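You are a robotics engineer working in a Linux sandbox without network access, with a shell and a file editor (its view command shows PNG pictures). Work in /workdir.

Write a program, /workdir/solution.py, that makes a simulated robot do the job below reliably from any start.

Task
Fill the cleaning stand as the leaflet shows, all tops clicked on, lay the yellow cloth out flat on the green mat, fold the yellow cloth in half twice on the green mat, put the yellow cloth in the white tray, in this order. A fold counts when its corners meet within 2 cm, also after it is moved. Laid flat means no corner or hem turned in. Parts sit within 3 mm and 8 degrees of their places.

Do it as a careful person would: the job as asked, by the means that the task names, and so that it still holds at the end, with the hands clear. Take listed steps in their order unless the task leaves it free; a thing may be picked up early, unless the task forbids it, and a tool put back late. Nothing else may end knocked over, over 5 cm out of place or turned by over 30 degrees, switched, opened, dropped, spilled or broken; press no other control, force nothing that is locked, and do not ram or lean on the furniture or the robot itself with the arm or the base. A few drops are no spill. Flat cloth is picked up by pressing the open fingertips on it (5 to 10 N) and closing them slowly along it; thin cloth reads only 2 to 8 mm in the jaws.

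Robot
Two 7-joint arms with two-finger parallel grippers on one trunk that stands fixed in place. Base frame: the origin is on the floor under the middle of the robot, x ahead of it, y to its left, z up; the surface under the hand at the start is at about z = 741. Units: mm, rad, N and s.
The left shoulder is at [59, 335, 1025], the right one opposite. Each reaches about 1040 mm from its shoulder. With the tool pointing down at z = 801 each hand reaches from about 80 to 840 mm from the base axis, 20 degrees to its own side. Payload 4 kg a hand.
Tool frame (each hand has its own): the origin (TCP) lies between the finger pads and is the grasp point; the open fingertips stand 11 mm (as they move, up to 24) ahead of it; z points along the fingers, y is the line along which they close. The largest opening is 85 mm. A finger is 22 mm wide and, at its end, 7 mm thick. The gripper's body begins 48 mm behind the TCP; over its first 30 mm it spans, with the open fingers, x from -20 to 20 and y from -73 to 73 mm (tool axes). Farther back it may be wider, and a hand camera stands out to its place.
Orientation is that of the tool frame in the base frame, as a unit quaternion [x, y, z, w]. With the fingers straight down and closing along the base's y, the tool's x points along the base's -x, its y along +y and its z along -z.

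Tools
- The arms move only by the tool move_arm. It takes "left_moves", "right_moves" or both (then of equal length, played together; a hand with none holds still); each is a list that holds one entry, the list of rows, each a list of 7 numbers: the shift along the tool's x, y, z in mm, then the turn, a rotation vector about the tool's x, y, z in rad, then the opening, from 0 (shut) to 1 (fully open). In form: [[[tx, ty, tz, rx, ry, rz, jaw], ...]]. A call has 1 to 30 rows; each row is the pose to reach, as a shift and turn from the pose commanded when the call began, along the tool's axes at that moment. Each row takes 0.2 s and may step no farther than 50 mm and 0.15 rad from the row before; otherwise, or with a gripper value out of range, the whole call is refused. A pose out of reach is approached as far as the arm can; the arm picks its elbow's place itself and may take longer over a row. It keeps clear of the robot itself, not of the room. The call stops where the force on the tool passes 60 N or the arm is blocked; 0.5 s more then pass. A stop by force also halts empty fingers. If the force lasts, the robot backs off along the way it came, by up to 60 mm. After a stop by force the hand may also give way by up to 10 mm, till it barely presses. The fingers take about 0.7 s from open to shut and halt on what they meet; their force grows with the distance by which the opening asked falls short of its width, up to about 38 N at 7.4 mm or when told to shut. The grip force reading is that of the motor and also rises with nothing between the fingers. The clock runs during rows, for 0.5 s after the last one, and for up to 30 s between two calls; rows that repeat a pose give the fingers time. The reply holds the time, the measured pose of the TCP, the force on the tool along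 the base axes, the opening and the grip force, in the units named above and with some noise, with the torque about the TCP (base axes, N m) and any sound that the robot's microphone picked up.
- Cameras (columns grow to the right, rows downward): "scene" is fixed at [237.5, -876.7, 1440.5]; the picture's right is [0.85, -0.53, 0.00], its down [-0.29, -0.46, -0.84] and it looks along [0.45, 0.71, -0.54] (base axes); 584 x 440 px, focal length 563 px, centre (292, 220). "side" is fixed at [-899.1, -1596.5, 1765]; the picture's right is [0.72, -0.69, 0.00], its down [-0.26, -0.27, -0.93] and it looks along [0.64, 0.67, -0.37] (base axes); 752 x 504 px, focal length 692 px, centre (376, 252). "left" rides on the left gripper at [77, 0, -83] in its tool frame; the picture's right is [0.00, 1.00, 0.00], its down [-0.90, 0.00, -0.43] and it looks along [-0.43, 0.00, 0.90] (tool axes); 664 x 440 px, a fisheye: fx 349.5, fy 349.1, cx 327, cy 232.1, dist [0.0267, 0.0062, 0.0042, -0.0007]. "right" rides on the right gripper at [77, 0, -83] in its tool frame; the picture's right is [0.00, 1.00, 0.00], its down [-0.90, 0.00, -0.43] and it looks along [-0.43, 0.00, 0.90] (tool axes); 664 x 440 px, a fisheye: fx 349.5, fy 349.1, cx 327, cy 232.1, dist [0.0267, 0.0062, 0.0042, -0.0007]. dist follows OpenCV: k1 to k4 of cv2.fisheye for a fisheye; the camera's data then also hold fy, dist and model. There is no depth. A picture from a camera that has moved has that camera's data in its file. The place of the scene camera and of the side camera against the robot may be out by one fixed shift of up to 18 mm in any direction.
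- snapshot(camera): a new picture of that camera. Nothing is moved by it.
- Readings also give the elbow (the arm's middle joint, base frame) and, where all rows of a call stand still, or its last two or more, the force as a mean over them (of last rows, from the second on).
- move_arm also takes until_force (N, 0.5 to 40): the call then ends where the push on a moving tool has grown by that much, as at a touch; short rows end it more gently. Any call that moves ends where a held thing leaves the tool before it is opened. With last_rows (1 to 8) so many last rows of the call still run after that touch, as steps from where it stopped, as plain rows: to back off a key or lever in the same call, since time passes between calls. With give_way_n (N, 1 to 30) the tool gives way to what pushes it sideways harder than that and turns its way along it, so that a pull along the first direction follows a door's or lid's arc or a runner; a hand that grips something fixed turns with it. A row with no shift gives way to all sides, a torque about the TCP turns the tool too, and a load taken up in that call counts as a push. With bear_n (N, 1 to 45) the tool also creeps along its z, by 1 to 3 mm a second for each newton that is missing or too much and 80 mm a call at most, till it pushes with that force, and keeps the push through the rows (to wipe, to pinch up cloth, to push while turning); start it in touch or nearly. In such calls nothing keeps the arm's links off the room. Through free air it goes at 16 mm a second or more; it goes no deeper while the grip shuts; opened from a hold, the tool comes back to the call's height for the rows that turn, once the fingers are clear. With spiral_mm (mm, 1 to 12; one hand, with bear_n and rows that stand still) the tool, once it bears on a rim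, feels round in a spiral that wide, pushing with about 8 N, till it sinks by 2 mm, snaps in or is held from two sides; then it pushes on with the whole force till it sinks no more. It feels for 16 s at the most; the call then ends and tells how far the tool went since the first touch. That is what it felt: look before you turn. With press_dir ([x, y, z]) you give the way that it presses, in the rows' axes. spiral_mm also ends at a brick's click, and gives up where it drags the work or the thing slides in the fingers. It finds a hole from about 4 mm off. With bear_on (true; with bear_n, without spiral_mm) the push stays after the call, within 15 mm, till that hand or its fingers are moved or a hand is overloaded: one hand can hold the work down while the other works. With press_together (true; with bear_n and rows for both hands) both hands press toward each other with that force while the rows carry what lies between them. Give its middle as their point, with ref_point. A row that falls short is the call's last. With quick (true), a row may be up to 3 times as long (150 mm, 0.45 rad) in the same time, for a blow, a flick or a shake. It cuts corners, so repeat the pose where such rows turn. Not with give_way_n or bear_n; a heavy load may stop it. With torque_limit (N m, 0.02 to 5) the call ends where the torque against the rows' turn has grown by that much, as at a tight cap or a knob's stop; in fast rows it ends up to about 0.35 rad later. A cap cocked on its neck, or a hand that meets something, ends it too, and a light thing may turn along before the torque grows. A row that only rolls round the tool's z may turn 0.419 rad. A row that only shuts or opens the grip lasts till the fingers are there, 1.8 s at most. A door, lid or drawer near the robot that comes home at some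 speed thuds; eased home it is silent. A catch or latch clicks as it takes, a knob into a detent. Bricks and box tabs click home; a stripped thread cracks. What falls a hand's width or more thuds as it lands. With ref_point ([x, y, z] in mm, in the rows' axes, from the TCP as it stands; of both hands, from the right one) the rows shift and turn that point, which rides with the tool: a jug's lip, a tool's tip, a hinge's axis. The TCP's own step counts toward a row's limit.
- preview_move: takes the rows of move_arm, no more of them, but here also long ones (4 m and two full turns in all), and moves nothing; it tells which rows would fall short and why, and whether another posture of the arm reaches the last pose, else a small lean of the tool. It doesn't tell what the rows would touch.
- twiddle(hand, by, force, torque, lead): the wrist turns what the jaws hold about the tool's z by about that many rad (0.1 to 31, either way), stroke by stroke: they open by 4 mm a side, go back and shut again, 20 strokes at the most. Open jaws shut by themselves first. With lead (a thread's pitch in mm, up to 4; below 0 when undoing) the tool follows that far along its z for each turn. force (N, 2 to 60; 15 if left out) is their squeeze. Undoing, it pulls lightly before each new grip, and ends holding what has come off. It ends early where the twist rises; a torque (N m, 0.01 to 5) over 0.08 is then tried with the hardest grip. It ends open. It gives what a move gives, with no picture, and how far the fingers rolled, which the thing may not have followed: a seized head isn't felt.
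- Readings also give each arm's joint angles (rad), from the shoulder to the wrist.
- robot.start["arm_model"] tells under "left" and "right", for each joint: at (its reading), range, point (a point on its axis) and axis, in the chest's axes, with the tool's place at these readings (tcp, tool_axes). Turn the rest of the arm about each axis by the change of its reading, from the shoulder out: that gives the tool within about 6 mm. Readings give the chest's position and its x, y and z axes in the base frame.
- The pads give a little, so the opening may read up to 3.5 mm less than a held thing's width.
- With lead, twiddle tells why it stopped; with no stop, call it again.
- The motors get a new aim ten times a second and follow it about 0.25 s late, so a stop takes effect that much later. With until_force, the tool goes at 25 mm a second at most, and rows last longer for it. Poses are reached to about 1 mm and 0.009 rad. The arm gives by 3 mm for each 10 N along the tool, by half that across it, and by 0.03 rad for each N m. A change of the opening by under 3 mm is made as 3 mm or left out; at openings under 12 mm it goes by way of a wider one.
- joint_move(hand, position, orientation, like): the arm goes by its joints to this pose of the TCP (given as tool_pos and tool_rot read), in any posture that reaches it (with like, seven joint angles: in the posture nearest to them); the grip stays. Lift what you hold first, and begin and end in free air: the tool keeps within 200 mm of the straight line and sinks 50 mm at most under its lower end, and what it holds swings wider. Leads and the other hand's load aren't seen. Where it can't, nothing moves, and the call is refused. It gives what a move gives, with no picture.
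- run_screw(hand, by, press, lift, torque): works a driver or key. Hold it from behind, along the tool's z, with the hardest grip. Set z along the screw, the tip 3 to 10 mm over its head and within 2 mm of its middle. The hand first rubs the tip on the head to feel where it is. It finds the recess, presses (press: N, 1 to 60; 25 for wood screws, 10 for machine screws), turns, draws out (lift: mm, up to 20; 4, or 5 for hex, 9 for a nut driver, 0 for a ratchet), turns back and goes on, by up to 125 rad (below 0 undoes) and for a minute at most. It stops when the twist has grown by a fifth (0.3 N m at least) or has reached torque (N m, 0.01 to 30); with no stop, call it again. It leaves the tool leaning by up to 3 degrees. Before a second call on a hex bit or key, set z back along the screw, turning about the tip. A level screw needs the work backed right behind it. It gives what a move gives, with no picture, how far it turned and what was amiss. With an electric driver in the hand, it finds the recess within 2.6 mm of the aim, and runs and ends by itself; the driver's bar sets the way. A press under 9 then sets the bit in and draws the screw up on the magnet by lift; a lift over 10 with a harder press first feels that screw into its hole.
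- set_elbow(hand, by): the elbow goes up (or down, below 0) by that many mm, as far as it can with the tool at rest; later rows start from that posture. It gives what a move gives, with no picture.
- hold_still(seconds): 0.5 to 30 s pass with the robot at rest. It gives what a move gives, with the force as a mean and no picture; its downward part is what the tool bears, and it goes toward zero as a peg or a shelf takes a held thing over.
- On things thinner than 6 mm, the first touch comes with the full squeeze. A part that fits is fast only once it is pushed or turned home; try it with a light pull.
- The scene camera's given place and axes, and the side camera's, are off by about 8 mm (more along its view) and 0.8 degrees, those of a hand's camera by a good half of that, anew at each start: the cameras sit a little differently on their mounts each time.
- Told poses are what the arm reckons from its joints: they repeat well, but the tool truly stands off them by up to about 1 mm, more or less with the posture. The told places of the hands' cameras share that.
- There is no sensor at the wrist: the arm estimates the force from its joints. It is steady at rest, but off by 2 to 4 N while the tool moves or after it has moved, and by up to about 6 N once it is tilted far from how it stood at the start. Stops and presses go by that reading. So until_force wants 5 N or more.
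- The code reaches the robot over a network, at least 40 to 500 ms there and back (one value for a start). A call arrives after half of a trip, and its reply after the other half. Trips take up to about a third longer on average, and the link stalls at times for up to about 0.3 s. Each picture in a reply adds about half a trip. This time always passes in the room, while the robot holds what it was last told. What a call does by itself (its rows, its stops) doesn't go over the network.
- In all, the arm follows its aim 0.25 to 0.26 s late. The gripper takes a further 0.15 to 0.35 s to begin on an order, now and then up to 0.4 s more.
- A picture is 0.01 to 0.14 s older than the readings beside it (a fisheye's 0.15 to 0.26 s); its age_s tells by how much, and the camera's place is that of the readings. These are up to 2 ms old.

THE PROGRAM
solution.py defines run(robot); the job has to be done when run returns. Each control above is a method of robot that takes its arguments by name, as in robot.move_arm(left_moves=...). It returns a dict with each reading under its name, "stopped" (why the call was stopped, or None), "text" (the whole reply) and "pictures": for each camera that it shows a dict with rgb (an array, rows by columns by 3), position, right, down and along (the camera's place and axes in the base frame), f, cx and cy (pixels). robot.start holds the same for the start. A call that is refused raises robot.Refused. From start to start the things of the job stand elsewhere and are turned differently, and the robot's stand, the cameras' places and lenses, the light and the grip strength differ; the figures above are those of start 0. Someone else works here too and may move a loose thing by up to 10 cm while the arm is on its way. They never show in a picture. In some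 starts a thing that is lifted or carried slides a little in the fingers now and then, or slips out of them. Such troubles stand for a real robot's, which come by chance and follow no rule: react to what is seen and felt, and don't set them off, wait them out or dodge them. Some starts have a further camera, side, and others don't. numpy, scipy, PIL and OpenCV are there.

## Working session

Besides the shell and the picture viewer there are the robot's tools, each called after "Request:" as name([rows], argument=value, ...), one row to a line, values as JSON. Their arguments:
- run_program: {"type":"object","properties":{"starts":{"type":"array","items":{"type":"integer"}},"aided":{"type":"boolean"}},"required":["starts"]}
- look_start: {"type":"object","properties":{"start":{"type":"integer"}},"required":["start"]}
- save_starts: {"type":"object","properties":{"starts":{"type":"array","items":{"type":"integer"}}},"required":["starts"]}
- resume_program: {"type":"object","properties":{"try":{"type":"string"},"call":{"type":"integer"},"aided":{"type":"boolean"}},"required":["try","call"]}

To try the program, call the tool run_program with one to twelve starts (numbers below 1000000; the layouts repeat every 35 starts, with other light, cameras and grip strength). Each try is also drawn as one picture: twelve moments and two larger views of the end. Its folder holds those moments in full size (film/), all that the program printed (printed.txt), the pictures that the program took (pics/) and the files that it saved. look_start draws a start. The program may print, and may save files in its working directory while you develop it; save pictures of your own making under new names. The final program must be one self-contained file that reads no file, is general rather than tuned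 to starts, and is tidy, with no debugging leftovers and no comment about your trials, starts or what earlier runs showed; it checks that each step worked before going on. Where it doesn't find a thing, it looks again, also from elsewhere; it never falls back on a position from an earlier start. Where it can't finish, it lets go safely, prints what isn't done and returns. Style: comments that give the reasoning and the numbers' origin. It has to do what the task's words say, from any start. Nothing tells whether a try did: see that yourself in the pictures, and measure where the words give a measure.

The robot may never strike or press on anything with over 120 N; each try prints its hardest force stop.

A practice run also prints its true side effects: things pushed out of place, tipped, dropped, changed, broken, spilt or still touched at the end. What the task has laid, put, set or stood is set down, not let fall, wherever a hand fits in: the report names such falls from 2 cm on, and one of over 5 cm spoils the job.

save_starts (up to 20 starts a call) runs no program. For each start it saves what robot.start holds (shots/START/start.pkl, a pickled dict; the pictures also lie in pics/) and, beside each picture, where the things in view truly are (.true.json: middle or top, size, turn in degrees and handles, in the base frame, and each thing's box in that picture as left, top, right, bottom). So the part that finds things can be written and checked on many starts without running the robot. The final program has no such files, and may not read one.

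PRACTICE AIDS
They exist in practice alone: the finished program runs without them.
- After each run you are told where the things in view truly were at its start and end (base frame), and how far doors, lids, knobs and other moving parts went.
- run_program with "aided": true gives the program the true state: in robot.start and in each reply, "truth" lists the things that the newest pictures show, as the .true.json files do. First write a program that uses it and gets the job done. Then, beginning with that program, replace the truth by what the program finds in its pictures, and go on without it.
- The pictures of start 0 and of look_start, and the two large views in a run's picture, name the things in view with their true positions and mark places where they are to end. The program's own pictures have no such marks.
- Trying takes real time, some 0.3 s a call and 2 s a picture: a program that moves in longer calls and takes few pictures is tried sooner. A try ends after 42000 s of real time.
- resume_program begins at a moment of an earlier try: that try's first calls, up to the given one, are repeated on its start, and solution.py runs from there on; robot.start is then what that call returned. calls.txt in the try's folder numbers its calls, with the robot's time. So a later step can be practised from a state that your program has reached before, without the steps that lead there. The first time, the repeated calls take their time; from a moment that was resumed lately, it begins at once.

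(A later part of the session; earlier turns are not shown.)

```bash
cd /workdir && cat dev/src/75_clothhands.py
```

```text
# ---------------------------------------------------------------- handling cloth

SIDES = {"left": 1, "right": -1}
AHEAD, LEFT = heading(0), heading(np.pi / 2)
SIDEWAYS = 1.35  # the pitch of a hand that reaches for hanging cloth
LAYER = 0.9  # the cloth's thickness under a fingertip
THINNEST = 0.5  # empty jaws read less
PINCH = 50.0  # the fingers gather this much cloth; less gives no fold that they can hold


def park(rig, hand):
    rig.jaws[hand] = FULL_OPENING
    rig.swing_to(hand, [300, 300, 1030] if hand == "left" else [400, -450, 1030], tool_rot(0))


class ClothHands:
    """Pinches, carries and lays cloth. Places are those of the shut fingertips, and
    they and all yaws are in the mat's axes."""

    def __init__(self, rig, mat):
        self.rig, self.mat = rig, mat
        self.holding = set()
        self.tray = None  # its middle and yaw

    def pose(self, tips, rot):
        """The tool's pose with the fingertips' lowest edge at the height of `tips`."""
        return self.mat.to_base(tips) - tip_ahead(0) * rot[:, 2] + UP * (10 * abs(rot[2, 0]) + 7 * abs(rot[2, 1])), rot

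    def tips(self, hand):
        pos, rot = self.rig.pose(hand)
        return (pos - self.pose(np.zeros(3), rot)[0]) @ self.mat.rot

    def yaw(self, hand):
        return yaw_and_lean(self.rig.rot(hand))[0] - self.mat.yaw

    def reaching(self, hand, tips, rot):
        """That pose, with the fingers tipped away from the shoulder as far as the reach demands."""
        arm = self.rig.arms[hand]
        axis = np.cross(heading(arm.outward(self.mat.to_base(tips))), UP)
        for lean in np.arange(0, 1.2, 0.02):
            pose = self.pose(tips, turn(axis * lean) @ rot)
            if arm.spare_reach(*pose) > 10 + min(tips[2] / 10, 20):
                break
        return pose

    def pinch_pose(self, hand, middle, yaws, rim_gap=40):
        """A pose with both fingertips on the cloth, at the first of these yaws that will do.
        For more reach the hand may only tip about the line along which it closes."""
        if abs(square_radius(middle, *self.tray) - TRAY / 2) < rim_gap:
            raise Trouble("the tray's rim is in the way")
        for tip, yaw in itertools.product((0, -0.1, 0.1, -0.2, 0.2, -0.3, 0.3, -0.45, 0.45), yaws):
            pos, rot = self.pose(middle, pitched(self.mat.yaw + yaw, tip))
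            if all(self.rig.can_work_at(hand, pos + height * UP, rot) for height in (0, 70)):
                return pos, rot
        raise Trouble("the cloth is out of reach")

    def see(self, hand, place, whole=True):
        """Look down on the cloth; it is looked for all along the bench if it is not at `place`."""
        elsewhere = [(-30, -60, 0), (-60, -370, 0), (-60, 200, 0), (120, -250, 0)]
        for attempt in range(8):
            view = self.rig.look_at(hand, self.mat.to_base(place), 410 + 8 * attempt, pitched(self.mat.yaw, 0.25), 0.23)
            try:
                patch = Patch(view, self.mat)
            except Trouble:
                place = elsewhere[attempt % 4]
                continue
            print('patch', patch.whole, '%.2f' % (patch.area / CLOTH ** 2), 'box', np.round(patch.box()[2:]), patch.side_lengths().round(), np.array([c.flaw for c in patch.four_corners()]).round(1)); CLOTH_(self.mat, snap=False) #DEV
            if patch.whole or not whole:
                return patch
            place = patch.middle
        raise Trouble("the yellow cloth is not in view")

    def approach(self, patch, poses, seen_within, opening=PINCH):
        """Bring open hands over their poses, and see that the cloth has not been moved meanwhile."""
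        rig = self.rig
        for hand, (pos, rot) in poses.items():
            rig.jaws[hand] = opening
            rig.swing_to(hand, pos + 170 * UP + 40 * rot[:, 0], rot)
        rig.travel({hand: [(pos + 70 * UP, rot)] for hand, (pos, rot) in poses.items()})
        if not all(patch.still_there(rig.look(hand), at_height(self.tips(hand), 0), seen_within) for hand in poses):
            raise Trouble("the cloth is no longer where it was")

    def touch(self, hand, pos, rot):
        self.rig.go(hand, pos + 30 * UP, rot)
        self.rig.feel(hand, pos - 24 * UP, rot, stride=5)
        print('felt', hand, self.tips(hand), 'pitch %.2f' % rot[2, 0]) #DEV

    def pinch(self, patch, poses, seen_within=190):
        """Press the open fingertips on the cloth and close them slowly along it.
        Of layers that lie flat on each other, this takes the top one alone."""
        rig = self.rig
        self.approach(patch, poses, seen_within)
        for hand, pose in poses.items():
            self.touch(hand, *pose)
        rig.fingers(poses, [PINCH, PINCH, *np.linspace(PINCH, 0, 15), 0, 0, 0], bear_n=7)
        print('pinched', *[(hand, rig.opening(hand), self.tips(hand)[2].round(1)) for hand in poses]); [rig.look(hand) for hand in poses] #DEV
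        self.holding |= set(poses)
        self.check_hold()

    def pinch_corner(self, patch, corner, inward):
        """A pinch that takes all four layers of the folded cloth: one finger pins them down 32 mm
        inside the corner, and the other, lower by their thickness, sweeps in along the mat."""
        opening, way = 43, self.mat.rot @ inward
        pos, rot = self.pinch_pose("right", corner + (32 - opening / 2) * inward, [bearing(inward) - np.pi / 2], 32)
        rolled = turn(np.cross(way, UP) * 4 * LAYER / opening) @ rot
        pose = pos + tip_ahead(opening) * (rot - rolled)[:, 2], rolled
        self.approach(patch, {"right": pose}, 150, opening)
        self.touch("right", *pose)
        self.rig.send({"right": [((opening - jaw) / 2 * way @ self.rig.rot("right"), np.zeros(3), jaw)
                                 for jaw in (opening, opening, *np.linspace(opening, 0, 15), 0, 0, 0)]}, bear_n=9)
        print('edge pinched', self.rig.opening('right'), self.tips('right')); self.rig.look('right'); CLOTH_(self.mat, snap=False) #DEV
        self.holding.add("right")
        self.check_hold()

    def shut_on(self, hand):
        """Close the fingers without pressing on anything; tells whether they caught cloth."""
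        jaw = self.rig.jaws[hand]
        self.rig.fingers([hand], [*np.linspace(jaw, 0, 8), 0, 0, 0])
        print('shut', hand, self.tips(hand), self.rig.opening(hand)); self.rig.look(hand) #DEV
        if self.rig.opening(hand) > THINNEST:
            self.holding.add(hand)
        else:
            self.rig.fingers([hand], [jaw])
        return hand in self.holding

    def take_lowest_corner(self):
        """The left hand takes what hangs lowest from the right one: that can only be a corner.
        It comes from the side with its camera underneath, which looks level at a pitch of 1.1."""
        rig, top, widths = self.rig, self.tips("right"), {}
        rig.jaws["left"] = FULL_OPENING
        rig.swing_to("left", self.mat.to_base(at_height(top, 230) + 190 * LEFT), pitched(self.mat.yaw + np.pi / 2, -1.1))
        # The corner has to hang edge on, or the fingers would only push it away.
        for yaw in (-1.6, -0.9, -0.2, 0.5):
            self.carry({"right": [(top, yaw, 0)] * 3})
            widths[yaw] = np.ptp(hanging_tip([rig.look("left")], self.mat, top, depth=0)[:, 0])
            if widths[yaw] < 42:
                break
        self.carry({"right": [(top, min(widths, key=widths.get), 0)]})
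        height, views = hanging_tip([rig.look("left")], self.mat, top, depth=0)[:, 2].min(), []
        for x, y in ((-110, 150), (90, 150), (0, 130)):
            rig.go("left", self.mat.to_base(at_height(top, height + 50) + [x, y, 0]), within=10)
            views.append(rig.look("left"))
        tip = hanging_tip(views, self.mat, top)
        grip = at_height(tip.mean(axis=0), max(tip[:, 2].min() + 26, 105))  # the camera stays off the bench
        print('lowest', widths, height, grip); CLOTH_(self.mat, 'hanging', False) #DEV
        rot = pitched(self.mat.yaw + np.pi / 2, -SIDEWAYS)
        pos = self.mat.to_base(grip) - 5 * rot[:, 2]
        rig.jaws["left"] = 70
        rig.travel({"left": [(pos + 90 * self.mat.rot @ LEFT, rot), (pos, rot)]}, stride=15)
        if not self.shut_on("left"):
            rig.go("left", pos + 140 * self.mat.rot @ LEFT, within=10)
        return "left" in self.holding

    def check_hold(self):
        if any(self.rig.opening(hand) < THINNEST for hand in self.holding):
            raise Trouble("the cloth is not in the fingers")

    def carry(self, paths, stride=30):
        """Move the hands together, each through its list of (tips, yaw, pitch)."""
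        self.rig.travel({hand: [self.reaching(hand, tips, pitched(self.mat.yaw + yaw, pitch)) for tips, yaw, pitch in path]
                         for hand, path in paths.items()}, within=8, stride=stride)
        self.check_hold()

    def grips(self):
        """The middle between the hands that hold, half their distance, and the yaw that they face."""
        left, right = (self.tips(hand if hand in self.holding else min(self.holding)) for hand in HANDS)
        return (left + right) / 2, norm(left - right) / 2, bearing(across(right - left))

    def carry_abreast(self, path, half, stride=30):
        """Both hands, 2 * half apart, take their middle through a list of (place, yaw)."""
        turns = {hand: np.copysign(np.pi / 2, wrap(self.yaw(hand) - self.grips()[2])) for hand in HANDS}
        self.carry({hand: [(place + side * half * across(heading(yaw)), yaw + turns[hand], 0) for place, yaw in path]
                    for hand, side in SIDES.items()}, stride)

    def widen(self, half):
        """Draw the hands apart till they are 2 * half apart, or the cloth is taut."""
        _, apart, yaw = self.grips()

        def routes(run):
            return {hand: [(self.rig.pos(hand) + side * run * across(heading(self.mat.yaw + yaw)), self.rig.rot(hand))]
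                    for hand, side in SIDES.items()}

        if half > apart + 3 and self.rig.play(routes(half - apart), stride=3, until_force=7):
            self.rig.travel(routes(-6), within=8)
        print('widen', half, apart, self.grips()[1]) #DEV
        self.check_hold()

    def release(self, hands, opening=45):
        self.holding -= set(hands)
        self.rig.fingers(hands, [15, opening, opening])
        self.lift(hands)

    def lift(self, hands):
        """Draw the fingers back along themselves, then rise clear of all that stands on the bench."""
        routes = {}
        for hand in hands:
            pos, rot = self.rig.pose(hand)
            pos = pos - 45 * rot[:, 2]
            routes[hand] = [(self.rig.arms[hand].within_reach(own, rot), rot)
                            for own in (pos, at_height(pos, max(pos[2], self.mat.centre[2] + 195)))]
        if self.rig.play(routes, stride=30):  # the robot also stops where cloth parts from open fingers
            self.rig.travel({hand: own[-1:] for hand, own in routes.items()}, within=60, stride=30)

    def slide(self, ways, moves, **options):
        """Move hands from where they are, each along its way, through (run, rise, opening)."""
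        self.holding = set()
        self.rig.send({hand: [((run * self.mat.rot @ way + rise * UP) @ self.rig.rot(hand), np.zeros(3), jaw)
                              for run, rise, jaw in moves] for hand, way in ways.items()}, **options)
        print('slid', *[(self.tips(h).round(), self.rig.force(h)) for h in ways], self.rig.state['stopped']) #DEV
        self.lift(ways)

    def let_go(self):
        """After a mishap: set the cloth down if it still hangs from a hand, and get both hands clear."""
        rig = self.rig
        keepers = [hand for hand in HANDS if rig.jaws[hand] == 0 and rig.opening(hand) > THINNEST
                   and self.tips(hand)[2] > 130][-1:]
        self.holding = set()
        for hand in sorted(HANDS, key=keepers.count):
            with contextlib.suppress(Trouble):
                if hand in keepers:
                    spot = np.array([-60, 60 * SIDES[hand] - 60, 0])
                    self.carry({hand: [(at_height(spot, z), SIDES[hand], 0) for z in (max(self.tips(hand)[2], 200), 50)]})
            with contextlib.suppress(Trouble):
                self.release([hand])
            if keepers:
                park(rig, hand)
        for hand in sorted(HANDS, key=lambda hand: rig.pos(hand)[0]):
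            park(rig, hand)


def laying_path(end, way, hang, drag):
    """Places through which cloth that hangs that far down is laid out behind the hands.
    The start is shallow, so that the hem is dragged out by `drag` mm rather than tucked under."""
    start = at_height(end - way * (hang - end[2] + drag), hang + 15)
    return [start + 40 * UP, start, start + way * (drag + 50) - 60 * UP, end]
```

```bash
cd /workdir && cat dev/src/70_clothsight.py
```

```text
# ---------------------------------------------------------------- seeing the cloth

CLOTH = 297.0  # its side when it lies relaxed; it can be pushed together by some per cent
TRAY, TRAY_RIM = 212.0, 23.0  # the side of the tray's rim, and its height over the mat


def yellowness(view):
    """From -1 to 1, and 0 half way across the cloth's edge."""
    red, green_part, blue = cv2.split(cv2.GaussianBlur(view.colour, (0, 0), 0.7))
    return np.clip(4 * ((np.minimum(red, green_part) - blue) / (green_part + 0.03) - 0.31), -1, 1)


def across(direction):
    return np.cross(UP, direction)


def square_radius(points, middle, yaw):
    """Half the side of the least square with that middle and yaw that holds the points."""
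    return np.abs(((points - middle) @ turn(yaw * UP))[..., :2]).max()


def line_through(points):
    """The best straight line: a point, its direction from first to last, and the worst miss."""
    middle = points.mean(axis=0)
    direction = np.linalg.svd(points - middle, full_matrices=False)[2][0]
    direction *= np.sign(direction @ (points[-1] - points[0]))
    return middle, direction, np.abs((points - middle) @ across(direction)).max()


def hanging_tip(views, mat, top, depth=130):
    """The lowest 30 mm of the cloth that hangs from `top`, as those points (mat's axes) within
    `depth` of it along y that every view shows yellow, or all but one in which a finger hides them."""
    points = at_height(top, 0) + np.mgrid[-130:131:3, -depth:depth + 1:3, 50:int(top[2]) - 130:2].reshape(3, -1).T
    hidden = np.zeros(len(points))
    for view in views:
        pixels = np.rint(view.project(mat.to_base(points))).astype(int)
        inside = view.inside(pixels)
        columns, rows = pixels[inside].T
        fingers = view.own_fingers()
        yellow = ndimage.binary_dilation(yellowness(view) > -0.25, iterations=2)  # edge on, the tip is very thin
        cloth = np.any([fingers, *blobs(yellow | fingers, 2000)], axis=0)
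        hidden = hidden[inside] + fingers[rows, columns]
        keep = cloth[rows, columns] & (hidden < len(views) / 2)
        points, hidden = points[inside][keep], hidden[keep]
    if len(points) < 30:
        raise Trouble("the cloth does not hang from the hand")
    lowest = points[np.argmin(points[:, 2] + 10 * hidden)]
    return points[(np.abs(points - lowest) <= [40, 40, 30]).all(axis=1)]


def search_tray(views, mat):
    """The middle of the tray and the yaw of its sides (mat's axes), from its rim: a thin bright square."""
    pitch = 1.5
    x, y = np.meshgrid(np.arange(-100, 520, pitch), np.arange(-600, -30, pitch))
    grid = np.dstack([x, y, np.full_like(x, TRAY_RIM)])
    ridges = [cv2.morphologyEx(np.log(view.value + 0.05), cv2.MORPH_TOPHAT, disc(3)) for view in views]
    ridge = seen_from_above(views, [np.minimum(own / 0.08, 1) for own in ridges],
                            [view.own_fingers() for view in views], mat.to_base(grid))
    best = (0.0, None, None)
    for yaw in np.arange(-np.pi / 4, np.pi / 4, 0.02):
        corners = 110 + ring(TRAY / np.sqrt(2) / pitch, 4) @ turn(UP * (yaw + np.pi / 4)).T
        square = cv2.polylines(np.zeros((221, 221), np.float32), [np.rint(corners[:, :2]).astype(np.int32)], True, 1.0)
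        match = cv2.filter2D(ridge, -1, square / square.sum(), borderType=cv2.BORDER_CONSTANT)
        if match.max() > best[0]:
            best = (match.max(), at_height(grid.reshape(-1, 3)[np.argmax(match)], 0), yaw)
    print('tray', best, mat.to_base(best[1]), np.degrees(best[2] + mat.yaw)) #DEV
    if best[0] < 0.4:
        raise Trouble("the white tray is not in view")
    return best[1:]


class Corner:
    """Where two stretches of an outline meet; both run away from there in steps of 1 mm."""

    def __init__(self, stretches):
        (a, first, bend_a), (b, second, bend_b) = (line_through(own[8:48]) for own in stretches)
        self.edges, self.inward = (first, second), unit(first + second)
        self.angle = wrap(bearing(second) - bearing(first))
        self.point = a + first * ((b - a) @ across(second)) / min(first @ across(second), -0.3)
        self.tip = stretches[0][0]
        # Below 1 for a corner of the cloth that lies open: square, sharp, and with straight edges.
        self.flaw = max(abs(self.angle - np.pi / 2) / 0.3, norm(self.point - self.tip) / 6, bend_a / 3, bend_b / 3)


class Patch:
    """The cloth as one view from above shows it, in the mat's axes."""

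    def __init__(self, view, mat):
        x, y = np.meshgrid(np.arange(BENCH_FRONT - 60, 460), np.arange(-680, BENCH_LEFT))
        self.view, self.mat, self.grid = view, mat, np.dstack([x, y, np.zeros_like(x)])
        yellow, known = self.yellow_in(view)
        if not (found := blobs(yellow, 4000)):
            raise Trouble("the yellow cloth is not in view")
        self.mask = ndimage.binary_fill_holes(found[0])
        self.whole = known[ndimage.binary_dilation(self.mask, iterations=3)].all()
        self.points = self.grid[self.mask]
        self.area, self.middle = len(self.points), self.points.mean(axis=0)
        # The outline runs anticlockwise in even steps of 1 mm.
        rim = ndimage.gaussian_filter1d(outline(self.mask)[::-1], 1.0, axis=0, mode="wrap") + self.grid[0, 0, :2]
        walked = np.cumsum(np.linalg.norm(rim - np.roll(rim, 1, axis=0), axis=1))
        steps = np.arange(walked[-1])
        self.outline = np.column_stack([*(np.interp(steps, walked, axis) for axis in rim.T), 0 * steps])
        self.corners = sorted(map(self.corner_at, self.bends()), key=lambda corner: corner.flaw)

    def yellow_in(self, view):
        """Which points of the grid are yellow in that view, and which it shows at all.
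        The sheen on a ridge is pale, so thin slits are closed."""
        pixels = view.project(self.mat.to_base(self.grid + 1.5 * UP))
        known = view.inside(pixels) & (sample(view.own_fingers().astype(np.float32), pixels) < 0.5)
        yellow = known & (sample(yellowness(view), pixels) > 0)
        return cv2.morphologyEx(yellow.astype(np.uint8), cv2.MORPH_CLOSE, disc(4)) > 0, known

    def still_there(self, view, point, radius):
        """Whether a close view shows the outline round that point where it was, within some 10 mm."""
        yellow, known = self.yellow_in(view)
        known &= np.linalg.norm(self.grid - point, axis=2) < radius
        rim = self.mask & ~ndimage.binary_erosion(self.mask)
        print('still', np.sum(known & (yellow != self.mask)) / max(np.sum(known & rim), 1), np.sum(known & rim)) #DEV
        return np.sum(known & (yellow != self.mask)) <= 10 * np.sum(known & rim)

    def bends(self):
        """The steps at which the outline turns left sharply."""
        ahead, behind = np.roll(self.outline, -12, axis=0) - self.outline, self.outline - np.roll(self.outline, 12, axis=0)
        turning = np.arctan2(np.cross(behind, ahead)[:, 2], np.sum(behind * ahead, axis=1))
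        return np.flatnonzero((turning > 0.6) & (turning == ndimage.maximum_filter1d(turning, 31, mode="wrap")))

    def corner_at(self, step):
        reach = np.arange(min(int(CLOTH), len(self.outline) // 2))
        return Corner([self.outline[(step + way * reach) % len(self.outline)] for way in (1, -1)])

    def farthest(self, direction):
        """The corner, good or bad, that lies farthest that way."""
        return max(self.corners or [self.corner_at(np.argmax(self.outline @ direction))],
                   key=lambda corner: corner.tip @ direction)

    def farthest_from(self, point):
        return self.outline[np.argmax(np.linalg.norm(self.outline - point, axis=1))]

    def inward(self, point, radius=45):
        return unit(self.points[np.linalg.norm(self.points - point, axis=1) < radius].mean(axis=0) - point)

    def next_corner(self, held):
        """Of the corners on the robot's side, the outermost as seen from the held one at the left.
        No cloth lies beyond the line between the two, where it would stay draped over it."""
        far = [corner for corner in self.corners if norm(corner.tip - at_height(held, 0)) > 130]
        return min(far or [self.farthest(-LEFT)], key=lambda corner: bearing(across(corner.tip - held)))

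    def creases(self):
        """The area of narrow shadows well inside the outline; smooth cloth has none."""
        light = sample(np.log(self.view.value + 0.05), self.view.project(self.mat.to_base(self.grid)))
        shadow = cv2.morphologyEx(cv2.GaussianBlur(light, (0, 0), 1.5), cv2.MORPH_BLACKHAT, disc(7))
        return np.sum((shadow > 0.08) & (ndimage.distance_transform_edt(self.mask) > 20))

    def is_flat(self):
        """Four true corners and the full size: no corner or hem is turned in."""
        return (max(corner.flaw for corner in self.four_corners()) < 1
                and self.side_lengths().min() > 0.96 * CLOTH and self.area > 0.95 * CLOTH ** 2)

    def is_rectangle(self, length, width, less=10, more=14):
        """Whether it fills a rectangle of about that size. Edges that miss each other by
        20 mm in a fold add 10 mm to the length, and the fold's bulge adds about 4 more."""
        _, _, *size = self.box()
        excess = np.array(size) - [length, width]
        print('rectangle?', excess, self.area / np.prod(size), self.creases()) #DEV
        return -less < excess.min() and excess.max() < more and self.area > 0.88 * np.prod(size)

    def box(self):
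        """The least rectangle round the cloth: its middle, the direction of the axis that
        points most nearly at the robot, and its length that way and across."""
        (x, y), _, degrees = cv2.minAreaRect(self.outline[:, :2].astype(np.float32))
        way = -heading(wrap(4 * np.radians(degrees)) / 4)
        return np.array([x, y, 0.0]), way, np.ptp(self.outline @ way), np.ptp(self.outline @ across(way))

    def four_corners(self):
        """Of a roughly rectangular cloth, anticlockwise from the near left one."""
        way = self.box()[1]
        return [self.farthest(heading(bearing(way) + (k - 0.5) * np.pi / 2)) for k in range(4)]

    def side_lengths(self):
        """The near, right, far and left side."""
        points = np.array([corner.point for corner in self.four_corners()])
        return np.linalg.norm(np.roll(points, -1, axis=0) - points, axis=1)
```

```bash
cd /workdir && cat dev/src/00_head.py dev/src/05_gripper.py dev/src/10_cam.py dev/src/20_arm.py dev/src/90_main.py
```

```text
"""Fill the cleaning stand, then spread, fold and put away the yellow cloth."""
import contextlib
import itertools

import cv2
import numpy as np
from scipy import ndimage
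from scipy.optimize import least_squares
from scipy.spatial.transform import Rotation

HANDS = ("left", "right")
UP = np.array([0.0, 0.0, 1.0])
FULL_OPENING = 85.0


class Trouble(Exception):
    """A step did not go as planned; whoever catches this looks again and retries."""


# ---------------------------------------------------------------- geometry

def norm(v):
    return float(np.linalg.norm(v))


def unit(v):
    v = np.asarray(v, float)
    return v / np.maximum(np.linalg.norm(v, axis=-1, keepdims=True), 1e-9)


def wrap(angle):
    return (angle + np.pi) % (2 * np.pi) - np.pi


def heading(angle):
    return np.array([np.cos(angle), np.sin(angle), 0.0])


def bearing(v):
    return float(np.arctan2(v[1], v[0]))


def at_height(p, z):
    return np.array([p[0], p[1], z], float)


def turn(rotvec):
    return cv2.Rodrigues(np.asarray(rotvec, float))[0]


def rotvec_of(rot):
    return Rotation.from_matrix(rot).as_rotvec()


def swing(a, b):
    """Rotation vector of the shortest turn that takes unit vector a to b."""
    axis = np.cross(a, b)
    return unit(axis) * np.arctan2(norm(axis), np.dot(a, b))


def tool_rot(yaw, lean=(0.0, 0.0, 0.0)):
    """Fingers down with the camera's side toward `yaw`, then tipped so that the
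    fingers point toward the level vector `lean` by its length in rad."""
    x = heading(yaw)
    return turn(np.cross(lean, UP)) @ np.column_stack([x, np.cross(x, UP), -UP])


def pitched(yaw, pitch):
    """The tool tipped about the line along which it closes; above 0 the camera rises."""
    return tool_rot(yaw, pitch * heading(yaw))


def yaw_and_lean(rot):
    """The inverse of tool_rot."""
    tip = swing(-UP, rot[:, 2])
    return bearing(turn(-tip) @ rot[:, 0]), np.cross(UP, tip)



# ---------------------------------------------------------------- the gripper's shape

HAND_CAMERA = np.array([77.0, 0.0, -83.0])


def tip_ahead(opening):
    """How far the fingertips stand ahead of the TCP. The fingers swing on 57 mm links,
    which gives the stated 24 mm when nearly shut and 11 mm when wide open."""
    return 24 - 57.15 + np.sqrt(57.15 ** 2 - (opening / 2 - 5.8) ** 2)


def finger_boxes(opening):
    """Boxes (lowest and highest corner, tool axes) round both pads, knuckles and links."""
    half, tip = opening / 2, tip_ahead(opening)
    one = np.array([[[-11, half, tip - 40], [11, half + 12, tip]],
                    [[-14, half, tip - 62], [14, half + 31, tip - 37]],
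                    [[-20, 10, -100], [20, 62 + 0.3 * half, tip - 55]]])
    return np.vstack([one, np.sort(one * [1, -1, 1], axis=1)])


# The rest of the hand, measured with the other hand's camera: its body and wrist, the box
# on its back, the camera, and the module above the camera.
HAND_BOXES = np.array([[[-40, -40, -200], [40, 40, -95]], [[-48, -48, -330], [48, 48, -200]],
                       [[-55, -22, -120], [-30, 22, -84]], [[20, -17, -114], [98, 17, -82]],
                       [[30, -48, -168], [80, 48, -140]], [[-20, -35, -100], [20, 35, -48]]], float)


def box_corners(boxes):
    return np.array([list(itertools.product(*box.T)) for box in boxes])


def gap_to_boxes(points, boxes):
    """The least distance from any of the points to any of the boxes; below 0 inside."""
    beyond = np.maximum(boxes[:, 0] - points[:, None], points[:, None] - boxes[:, 1])
    gaps = np.linalg.norm(np.maximum(beyond, 0), axis=2) + np.minimum(beyond.max(axis=2), 0)
    return float(gaps.min(initial=np.inf))

# ---------------------------------------------------------------- pictures

class View:
    """A hand camera's picture and the fisheye projection that goes with it."""

    def __init__(self, picture, hand, tool_pose, opening, mount):
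        self.hand, self.opening = hand, opening
        self.tool_pos, self.tool_rot = tool_pose
        self.rgb = np.ascontiguousarray(picture["rgb"], np.uint8)
        self.told_focal = np.array([picture["f"], picture.get("fy", picture["f"])], float)
        self.centre = np.array([picture["cx"], picture["cy"]], float)
        self.told_pos = np.array(picture["position"], float)
        self.told_rot = np.column_stack([picture[k] for k in ("right", "down", "along")])
        # Radius in the picture (in focal lengths) against the angle off the axis.
        self.angles = np.linspace(0.0, 1.55, 400)
        if picture.get("model") == "fisheye":
            self.radii = self.angles * np.polyval([*picture["dist"][::-1], 1.0], self.angles ** 2)
        else:
            self.radii = np.tan(self.angles)
        self.remount(mount)
        # Bench and walls are grey, so the near-grey pixels give brightness and colour cast.
        raw = self.rgb.astype(np.float32)
        few = raw[::4, ::4].reshape(-1, 3)
        grey = few[(few.min(1) > 0.78 * few.max(1)) & (few.max(1) > 60)]
        self.colour = raw / (np.median(grey, axis=0) if len(grey) > 300 else np.float32(150))
        hsv = cv2.cvtColor(cv2.GaussianBlur(self.colour, (0, 0), 0.7), cv2.COLOR_RGB2HSV)
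        self.hue, self.saturation, self.value = cv2.split(hsv)
        self.paint_maps = {}

    def hued(self, low, high, saturation, value=0.2):
        """Pixels with a hue from low to high (degrees, may pass 360)."""
        return (((self.hue - low) % 360 < high - low) & (self.saturation > saturation)
                & (self.value > value))

    def remount(self, mount):
        """Correct the told data: shift and turn in camera axes, then focal length."""
        self.pos = self.told_pos + self.told_rot @ mount[:3]
        self.rot = self.told_rot @ turn(mount[3:6])
        self.focal = self.told_focal * (1 + mount[6])

    def project_tool(self, points):
        return self.project(self.tool_pos + np.asarray(points, float) @ self.tool_rot.T)

    def project(self, points):
        local = (np.asarray(points, float) - self.pos) @ self.rot
        off_axis = np.maximum(np.hypot(local[..., 0], local[..., 1]), 1e-9)
        radius = np.interp(np.arctan2(off_axis, local[..., 2]), self.angles, self.radii)
        return local[..., :2] * (radius / off_axis)[..., None] * self.focal + self.centre

    def rays(self, pixels):
        flat = (np.asarray(pixels, float) - self.centre) / self.focal
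        angle = np.interp(np.linalg.norm(flat, axis=-1), self.radii, self.angles)[..., None]
        return np.concatenate([unit(flat) * np.sin(angle), np.cos(angle)], -1) @ self.rot.T

    def on_plane(self, pixels, z):
        rays = self.rays(pixels)
        return self.pos + rays * ((z - self.pos[2]) / np.minimum(rays[..., 2:], -1e-3))

    def inside(self, pixels, margin=0):
        rows, columns = self.rgb.shape[:2]
        u, v = pixels[..., 0], pixels[..., 1]
        return (u >= margin) & (v >= margin) & (u <= columns - 1 - margin) & (v <= rows - 1 - margin)

    def covered_by(self, clouds, margin=2):
        """The pixels that the convex hulls of these point clouds hide."""
        mask = np.zeros(self.rgb.shape[:2], np.uint8)
        for cloud in clouds:
            cv2.fillConvexPoly(mask, cv2.convexHull(np.rint(self.project(cloud)).astype(np.int32)), 1)
        return cv2.dilate(mask, disc(margin)) > 0

    def own_fingers(self):
        return self.covered_by(self.tool_pos + box_corners(finger_boxes(self.opening)) @ self.tool_rot.T)


def disc(radius):
    return cv2.getStructuringElement(cv2.MORPH_ELLIPSE, (2 * radius + 1, 2 * radius + 1))


def sample(image, pixels):
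    """Bilinear values of an image at an array of (column, row) places."""
    pixels = np.asarray(pixels, np.float32)
    grid = pixels if pixels.ndim == 3 else pixels.reshape(1, -1, 2)
    values = cv2.remap(image, grid, None, cv2.INTER_LINEAR, borderMode=cv2.BORDER_REPLICATE)
    return values.reshape(pixels.shape[:-1] + image.shape[2:])


def blobs(mask, least=1):
    """Masks of the connected regions of at least that many pixels, largest first."""
    count, labels, stats, _ = cv2.connectedComponentsWithStats(mask.astype(np.uint8))
    order = sorted(range(1, count), key=lambda k: -stats[k, cv2.CC_STAT_AREA])
    return [labels == k for k in order if stats[k, cv2.CC_STAT_AREA] >= least]


def outline(mask):
    contours = cv2.findContours(mask.astype(np.uint8), cv2.RETR_EXTERNAL, cv2.CHAIN_APPROX_NONE)[0]
    return max(contours, key=cv2.contourArea)[:, 0].astype(float)


def peak_offsets(strength, offsets):
    """Place and height of each row's highest value, refined by a parabola."""
    best = np.argmax(strength[:, 1:-1], axis=1) + 1
    before, top, after = (strength[np.arange(len(best)), best + k] for k in (-1, 0, 1))
    fine = np.clip(0.5 * (before - after) / np.minimum(before - 2 * top + after, -1e-9), -1, 1)
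    return offsets[best] + fine * (offsets[1] - offsets[0]), top


# ---------------------------------------------------------------- arms

class Arm:
    """Kinematics of one arm, from robot.start["arm_model"]."""

    def __init__(self, start, hand):
        model = start["arm_model"][hand]
        origin, axes = np.array(start["chest position"]), np.array(start["chest axes"])
        self.zero = np.array(model["at"])
        self.limits = np.array(model["range"])
        self.points = origin + np.array(model["point"]) @ axes
        self.axes = unit(np.array(model["axis"]) @ axes)
        self.tcp = origin + np.array(model["tcp"]) @ axes
        self.tool = Rotation.from_matrix((np.array(model["tool_axes"]) @ axes).T).as_matrix()
        self.shoulder, elbow, wrist = self.points[[1, 3, 5]]
        self.span = norm(elbow - self.shoulder) + norm(wrist - elbow)
        self.hand_length = norm(self.tcp - wrist)

    def forward(self, joints):
        """TCP, tool axes, and a point on and the direction of every joint's axis."""
        rot, shift, points, axes = np.eye(3), np.zeros(3), [], []
        for point, axis, angle in zip(self.points, self.axes, joints - self.zero):
            points.append(rot @ point + shift)
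            axes.append(rot @ axis)
            step = turn(axis * angle)
            shift, rot = shift + rot @ (point - step @ point), rot @ step
        return rot @ self.tcp + shift, rot @ self.tool, np.array(points), np.array(axes)

    def follow(self, joints, pos, rot, elbow_y=None, rounds=3):
        """Joint angles at a nearby pose, by least joint motion as the robot picks them;
        with elbow_y, the one posture that has the elbow at that y."""
        for _ in range(rounds):
            tcp, tool, points, axes = self.forward(joints)
            jacobian = np.vstack([np.cross(axes, tcp - points).T / 1000, axes.T])
            error = np.r_[(pos - tcp) / 1000, cv2.Rodrigues(rot @ tool.T)[0].ravel()]
            if elbow_y is not None:
                sway = np.cross(axes, points[3] - points)[:, 1] * (np.arange(7) < 3) / 1000
                jacobian = np.vstack([jacobian, sway])
                error = np.r_[error, np.clip(elbow_y - points[3, 1], -20, 20) / 1000]
            damped = jacobian @ jacobian.T + 1e-5 * np.eye(len(error))
            step = jacobian.T @ np.linalg.solve(damped, error)
            joints = joints + step * min(1.0, 0.5 / max(np.abs(step).max(), 1e-9))
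        return joints

    def posture(self, pos, rot, elbow_y):
        """Joint angles for any pose, elbow up: followed from a plain posture with the fingers down."""
        joints = np.array([0.0, 0.6, 0.0, 1.3, 0.0, 1.24, 0.0])
        plain = self.forward(joints)[:2]
        for share in np.linspace(0, 1, 20):
            joints = self.follow(joints, *self.between(plain, (pos, rot), share), elbow_y)
        return joints

    def give(self, joints, force):
        """How far a force on the TCP bends the arm. These joint stiffnesses (N mm per rad)
        match the stated 3 mm for 10 N, and show that it bends outward as well as up."""
        tcp, _, points, axes = self.forward(joints)
        levers = np.cross(axes, tcp - points)
        return levers.T @ (levers @ force / np.repeat([1.8e6, 5e5], [4, 3]))

    def wrist(self, pos, rot):
        return pos - self.hand_length * rot[:, 2]

    def spare_reach(self, pos, rot):
        """How much farther from the shoulder the wrist could be."""
        return self.span - norm(self.wrist(pos, rot) - self.shoulder)

    def within_reach(self, pos, rot):
        """The position, drawn in toward the shoulder at the same height if it is too far."""
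        pos = np.array(pos, float)
        for _ in range(4):
            pos += heading(self.outward(self.wrist(pos, rot))) * min(self.spare_reach(pos, rot) - 20, 0)
        return pos

    def outward(self, pos):
        return bearing(pos - self.shoulder)

    def between(self, start, end, share):
        """The pose that share of the way from one pose to another. The wrist's stop lies
        where the camera faces the shoulder, so a large turn goes round the other way."""
        numbers = []
        for pos, rot in (start, end):
            yaw, lean = yaw_and_lean(rot)
            numbers.append(np.r_[pos, self.outward(pos) + wrap(yaw - self.outward(pos)), lean])
        change = numbers[1] - numbers[0]
        if abs(wrap(change[3])) < 0.6:
            change[3] = wrap(change[3])
        mixed = numbers[0] + share * change
        return mixed[:3], tool_rot(mixed[3], mixed[4:])


class Rig:
    """The robot, moved by poses in the base frame."""

    def __init__(self, robot):
        self.robot = robot
        self.state = robot.start
        self.arms = {hand: Arm(robot.start, hand) for hand in HANDS}
        self.jaws = {hand: FULL_OPENING for hand in HANDS}
        self.mounts = {hand: np.zeros(7) for hand in HANDS}
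        self.clicks = 0
        self.wall_y = 400.0  # beside the left elbow; on the safe side until the mat is found

    def pos(self, hand):
        return np.array(self.state[hand + "_tool_pos"], float)

    def rot(self, hand):
        return Rotation.from_quat(self.state[hand + "_tool_rot"]).as_matrix()

    def pose(self, hand):
        return self.pos(hand), self.rot(hand)

    def joints(self, hand):
        return np.array(self.state[hand + "_joint angles"], float)

    def opening(self, hand):
        return self.state[hand + "_opening"]

    def force(self, hand):
        return np.array(self.state[hand + "_contact_force"], float)

    def look(self, hand):
        picture = self.robot.snapshot(camera=hand)["pictures"][hand]
        return View(picture, hand, self.pose(hand), self.opening(hand), self.mounts[hand])

    def steps(self, routes, stride):
        """Cut routes (hand: list of poses, played together) into rows of at most
        `stride` mm and 0.13 rad, which leaves room under the limit of 0.15 rad."""
        rows = {hand: [] for hand in routes}
        here = {hand: self.pose(hand) for hand in routes}
        for leg in zip(*routes.values()):
            count = 1
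            for hand, goal in zip(routes, leg):
                probe = [self.arms[hand].between(here[hand], goal, s)[1] for s in np.linspace(0, 1, 5)]
                angle = 4 * max(norm(rotvec_of(a.T @ b)) for a, b in zip(probe, probe[1:]))
                count = max(count, int(np.ceil(max(norm(goal[0] - here[hand][0]) / stride, angle / 0.13))))
            for hand, goal in zip(routes, leg):
                rows[hand] += [self.arms[hand].between(here[hand], goal, (k + 1) / count) for k in range(count)]
                here[hand] = goal
        return rows

    def row_to(self, hand, pos, rot):
        """The shift and turn, in the tool's axes, from where the hand is to that pose."""
        return (pos - self.pos(hand)) @ self.rot(hand), rotvec_of(self.rot(hand).T @ rot)

    def send(self, rows, **options):
        """One move_arm call; rows are (shift, turn, opening in mm) in the tool's axes."""
        moves = {hand + "_moves": [[[*map(float, shift), *map(float, spin), float(np.clip(jaw / FULL_OPENING, 0, 1))]
                                    for shift, spin, jaw in own]] for hand, own in rows.items()}
        try:
            self.state = self.robot.move_arm(**moves, **options)
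        except self.robot.Refused as refusal:
            raise Trouble(f"a move was refused: {refusal}") from None
        for hand, own in rows.items():
            self.jaws[hand] = own[-1][2]
        self.clicks += any(word in str(self.state.get("heard")) for word in ("snap", "click"))
        return self.state["stopped"]

    def play(self, routes, stride=45.0, jaw=None, **options):
        """Run routes; returns why the robot stopped early, or None. Two resting rows end
        them, because pictures lag the readings and the arm takes that long to settle."""
        poses = {hand: own + own[-1:] * 2 for hand, own in self.steps(routes, stride).items()}
        if not self.spares_wall(poses.get("left", [])):
            raise Trouble("the left elbow would come too near the wall")
        while any(poses.values()):
            rows = {hand: [(*self.row_to(hand, *pose), self.jaws[hand] if jaw is None else jaw) for pose in own[:30]]
                    for hand, own in poses.items()}
            # A rotation vector flips over at half a turn, so a call ends before that.
            count = min(next((k for k, row in enumerate(own) if norm(row[1]) > 2.9), len(own))
                        for own in rows.values())
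            stopped = self.send({hand: own[:max(count, 1)] for hand, own in rows.items()}, **options)
            if stopped:
                return stopped
            poses = {hand: own[max(count, 1):] for hand, own in poses.items()}
        return None

    def travel(self, routes, within=3.0, **options):
        """Run routes through free air, and make sure that the hands arrive."""
        for _ in range(3):
            if stopped := self.play(routes, **options):
                raise Trouble(stopped)
            routes = {hand: own[-1:] for hand, own in routes.items()}
            miss = max(norm(self.pos(hand) - own[0][0]) for hand, own in routes.items())
            if miss < within:
                return
        if miss > max(within, 3):
            raise Trouble(f"a hand stays {miss:.0f} mm short of its aim")

    def go(self, hand, pos, rot=None, **options):
        self.travel({hand: [(np.asarray(pos, float), self.rot(hand) if rot is None else rot)]}, **options)

    def feel(self, hand, pos, rot=None, force=6.0, stride=4.0):
        """Move slowly until the push has grown by `force`; tells whether it did."""
        goal = (np.asarray(pos, float), self.rot(hand) if rot is None else rot)
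        return bool(self.play({hand: [goal]}, stride, until_force=force))

    def fingers(self, hands, openings, **options):
        """Stand still and step the fingers through openings (mm), one a row."""
        still = np.zeros(3)
        return self.send({hand: [(still, still, jaw) for jaw in openings] for hand in hands}, **options)

    def press(self, hand, force, floor):
        """Push down harder and harder, till there is a click, that force is reached or the
        TCP has sunk to the height `floor`; then ease off. The arm is a spring, so the aim
        goes on against the way that it bends or has strayed, which keeps the push straight."""
        clicks, start, jaw = self.clicks, self.pos(hand), self.jaws[hand]
        sunk = still = np.zeros(3)
        for _ in range(14):
            missing = force - self.force(hand)[2]
            if self.clicks > clicks or missing < 2 or self.pos(hand)[2] < floor:
                break
            bend = self.arms[hand].give(self.joints(hand), min(2 * missing, 16) * UP)
            step = -(bend + at_height(self.pos(hand) - start, 0)) @ self.rot(hand)
            stopped = self.send({hand: [(step * share, still, jaw) for share in (0.5, 1, 1, 1)]})
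            sunk = still if stopped else sunk + step  # a stop takes the aim back by itself
            print('press', self.pos(hand) - UP * floor, self.force(hand), self.state.get('heard'), self.opening(hand), (stopped or '')[:70]) #DEV
            if stopped:
                break
        self.send({hand: [(-sunk * share, still, jaw) for share in (0.25, 0.5, 0.75, 1, 1)]})

    def sound_posture(self, hand, pos, rot):
        """Joint angles with the elbow between shoulder and wrist, and well off the wall."""
        arm = self.arms[hand]
        midway = (arm.shoulder[1] + arm.wrist(pos, rot)[1]) / 2
        return arm.posture(pos, rot, np.clip(self.wall_y - 250, midway - 130, midway - 20))

    def can_work_at(self, hand, pos, rot):
        """Whether a pose is in reach, off the joints' stops, and with the wrist not so
        straight that small moves would swing the arm about."""
        arm = self.arms[hand]
        if arm.spare_reach(pos, rot) < 10 or abs(wrap(yaw_and_lean(rot)[0] - arm.outward(pos))) > 2.6:
            return False
        joints = self.sound_posture(hand, pos, rot)
        inside = (joints > arm.limits[:, 0] + 0.2) & (joints < arm.limits[:, 1] - [0.2, 0.2, 0.2, 0.15, 0.5, 0.08, 0.2])
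        return inside.all() and joints[5] > 0.35 and norm(arm.forward(joints)[0] - pos) < 2

    def swing_to(self, hand, pos, rot, halvings=2):
        """Go by the joints, high in the air, into a sound posture; rows let the elbow drift.
        Where the robot finds no way, it goes in shorter stages."""
        like = self.sound_posture(hand, self.arms[hand].within_reach(pos, rot), rot)
        pos, rot = self.arms[hand].forward(like)[:2]
        try:
            self.state = self.robot.joint_move(hand=hand, position=pos.tolist(), like=like.tolist(),
                                               orientation=Rotation.from_matrix(rot).as_quat().tolist())
        except self.robot.Refused:
            if halvings == 0:
                return self.go(hand, pos, rot, within=10)
            self.swing_to(hand, *self.arms[hand].between(self.pose(hand), (pos, rot), 0.5), halvings - 1)
            return self.swing_to(hand, pos, rot, halvings - 1)
        if self.state["stopped"]:
            raise Trouble(self.state["stopped"])
        self.fingers([hand], [self.jaws[hand]])  # time to settle

    def look_at(self, hand, target, distance, rot, slant=0.2):
        """A picture with the target that far away, in the part clear of the fingers;
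        a slant of 0.48 would put it in the middle."""
        self.jaws[hand] = FULL_OPENING
        self.swing_to(hand, target - rot @ (distance * unit([-slant, 0, 1]) + HAND_CAMERA), rot)
        return self.look(hand)

    def spares_wall(self, poses, margin=0.0):
        """Whether the left elbow would stay off the wall through these rows."""
        arm, joints = self.arms["left"], self.joints("left")
        limit = max(self.wall_y - 95 - margin, arm.forward(joints)[2][3, 1] + 5)  # the elbow's shell is 65 mm thick
        for pos, rot in poses:
            joints = arm.follow(joints, pos, rot)
            if arm.forward(joints)[2][3, 1] > limit:
                return False
        return True


# ---------------------------------------------------------------- the whole job

def find_mat(rig):
    """Find the mat, and calibrate both hand cameras on it from several sides."""
    bench_z = 741.0  # as given; the fit finds the true height
    park(rig, "right")
    mat = rough_mat([rig.look_at("left", np.array([600, 0, bench_z]), 420, pitched(-0.6, 0.3))], bench_z)
    views = []
    for hand, side in (("left", 1), ("right", -1)):
        for distance, yaw, lean in ((370, -2.2, 0.2), (290, -1.2, 0.35), (390, 0, 0.1), (250, 0, 0.4), (330, 1.2, 0.1)):
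            target = mat.centre + [-40, 50 * side, 0]
            out = rig.arms[hand].outward(target)
            views.append(rig.look_at(hand, target, distance, tool_rot(out + side * yaw, lean * heading(out))))
            mat = rough_mat(views, bench_z) if len(views) > 2 else mat
        park(rig, hand)
    mat, rig.mounts = calibrate(views, mat)
    rig.wall_y = min(mat.to_base([x, WALL, 0])[1] for x in (-450, -150))
    # The left hand does the fine work: close views of one edge pin its camera down at that range.
    edge = mat.to_base([-mat.half, 0, 0])
    for yaw in (2.0, 0.0, -2.0):
        rig.swing_to("left", edge + 170 * UP, tool_rot(rig.arms["left"].outward(edge) + yaw))
        rig.go("left", edge + 65 * UP)
        views.append(rig.look("left"))
        rig.go("left", edge + 170 * UP, within=10)
    mat, rig.mounts = calibrate(views, mat)
    print('mat', mat.centre, np.degrees(mat.yaw), mat.half * 2, *[m * [1, 1, 1, 57, 57, 57, 100] for m in rig.mounts.values()], np.median(abs(calibrate.fit.fun))); SAVE(mat, rig.mounts) #DEV
    return mat
```

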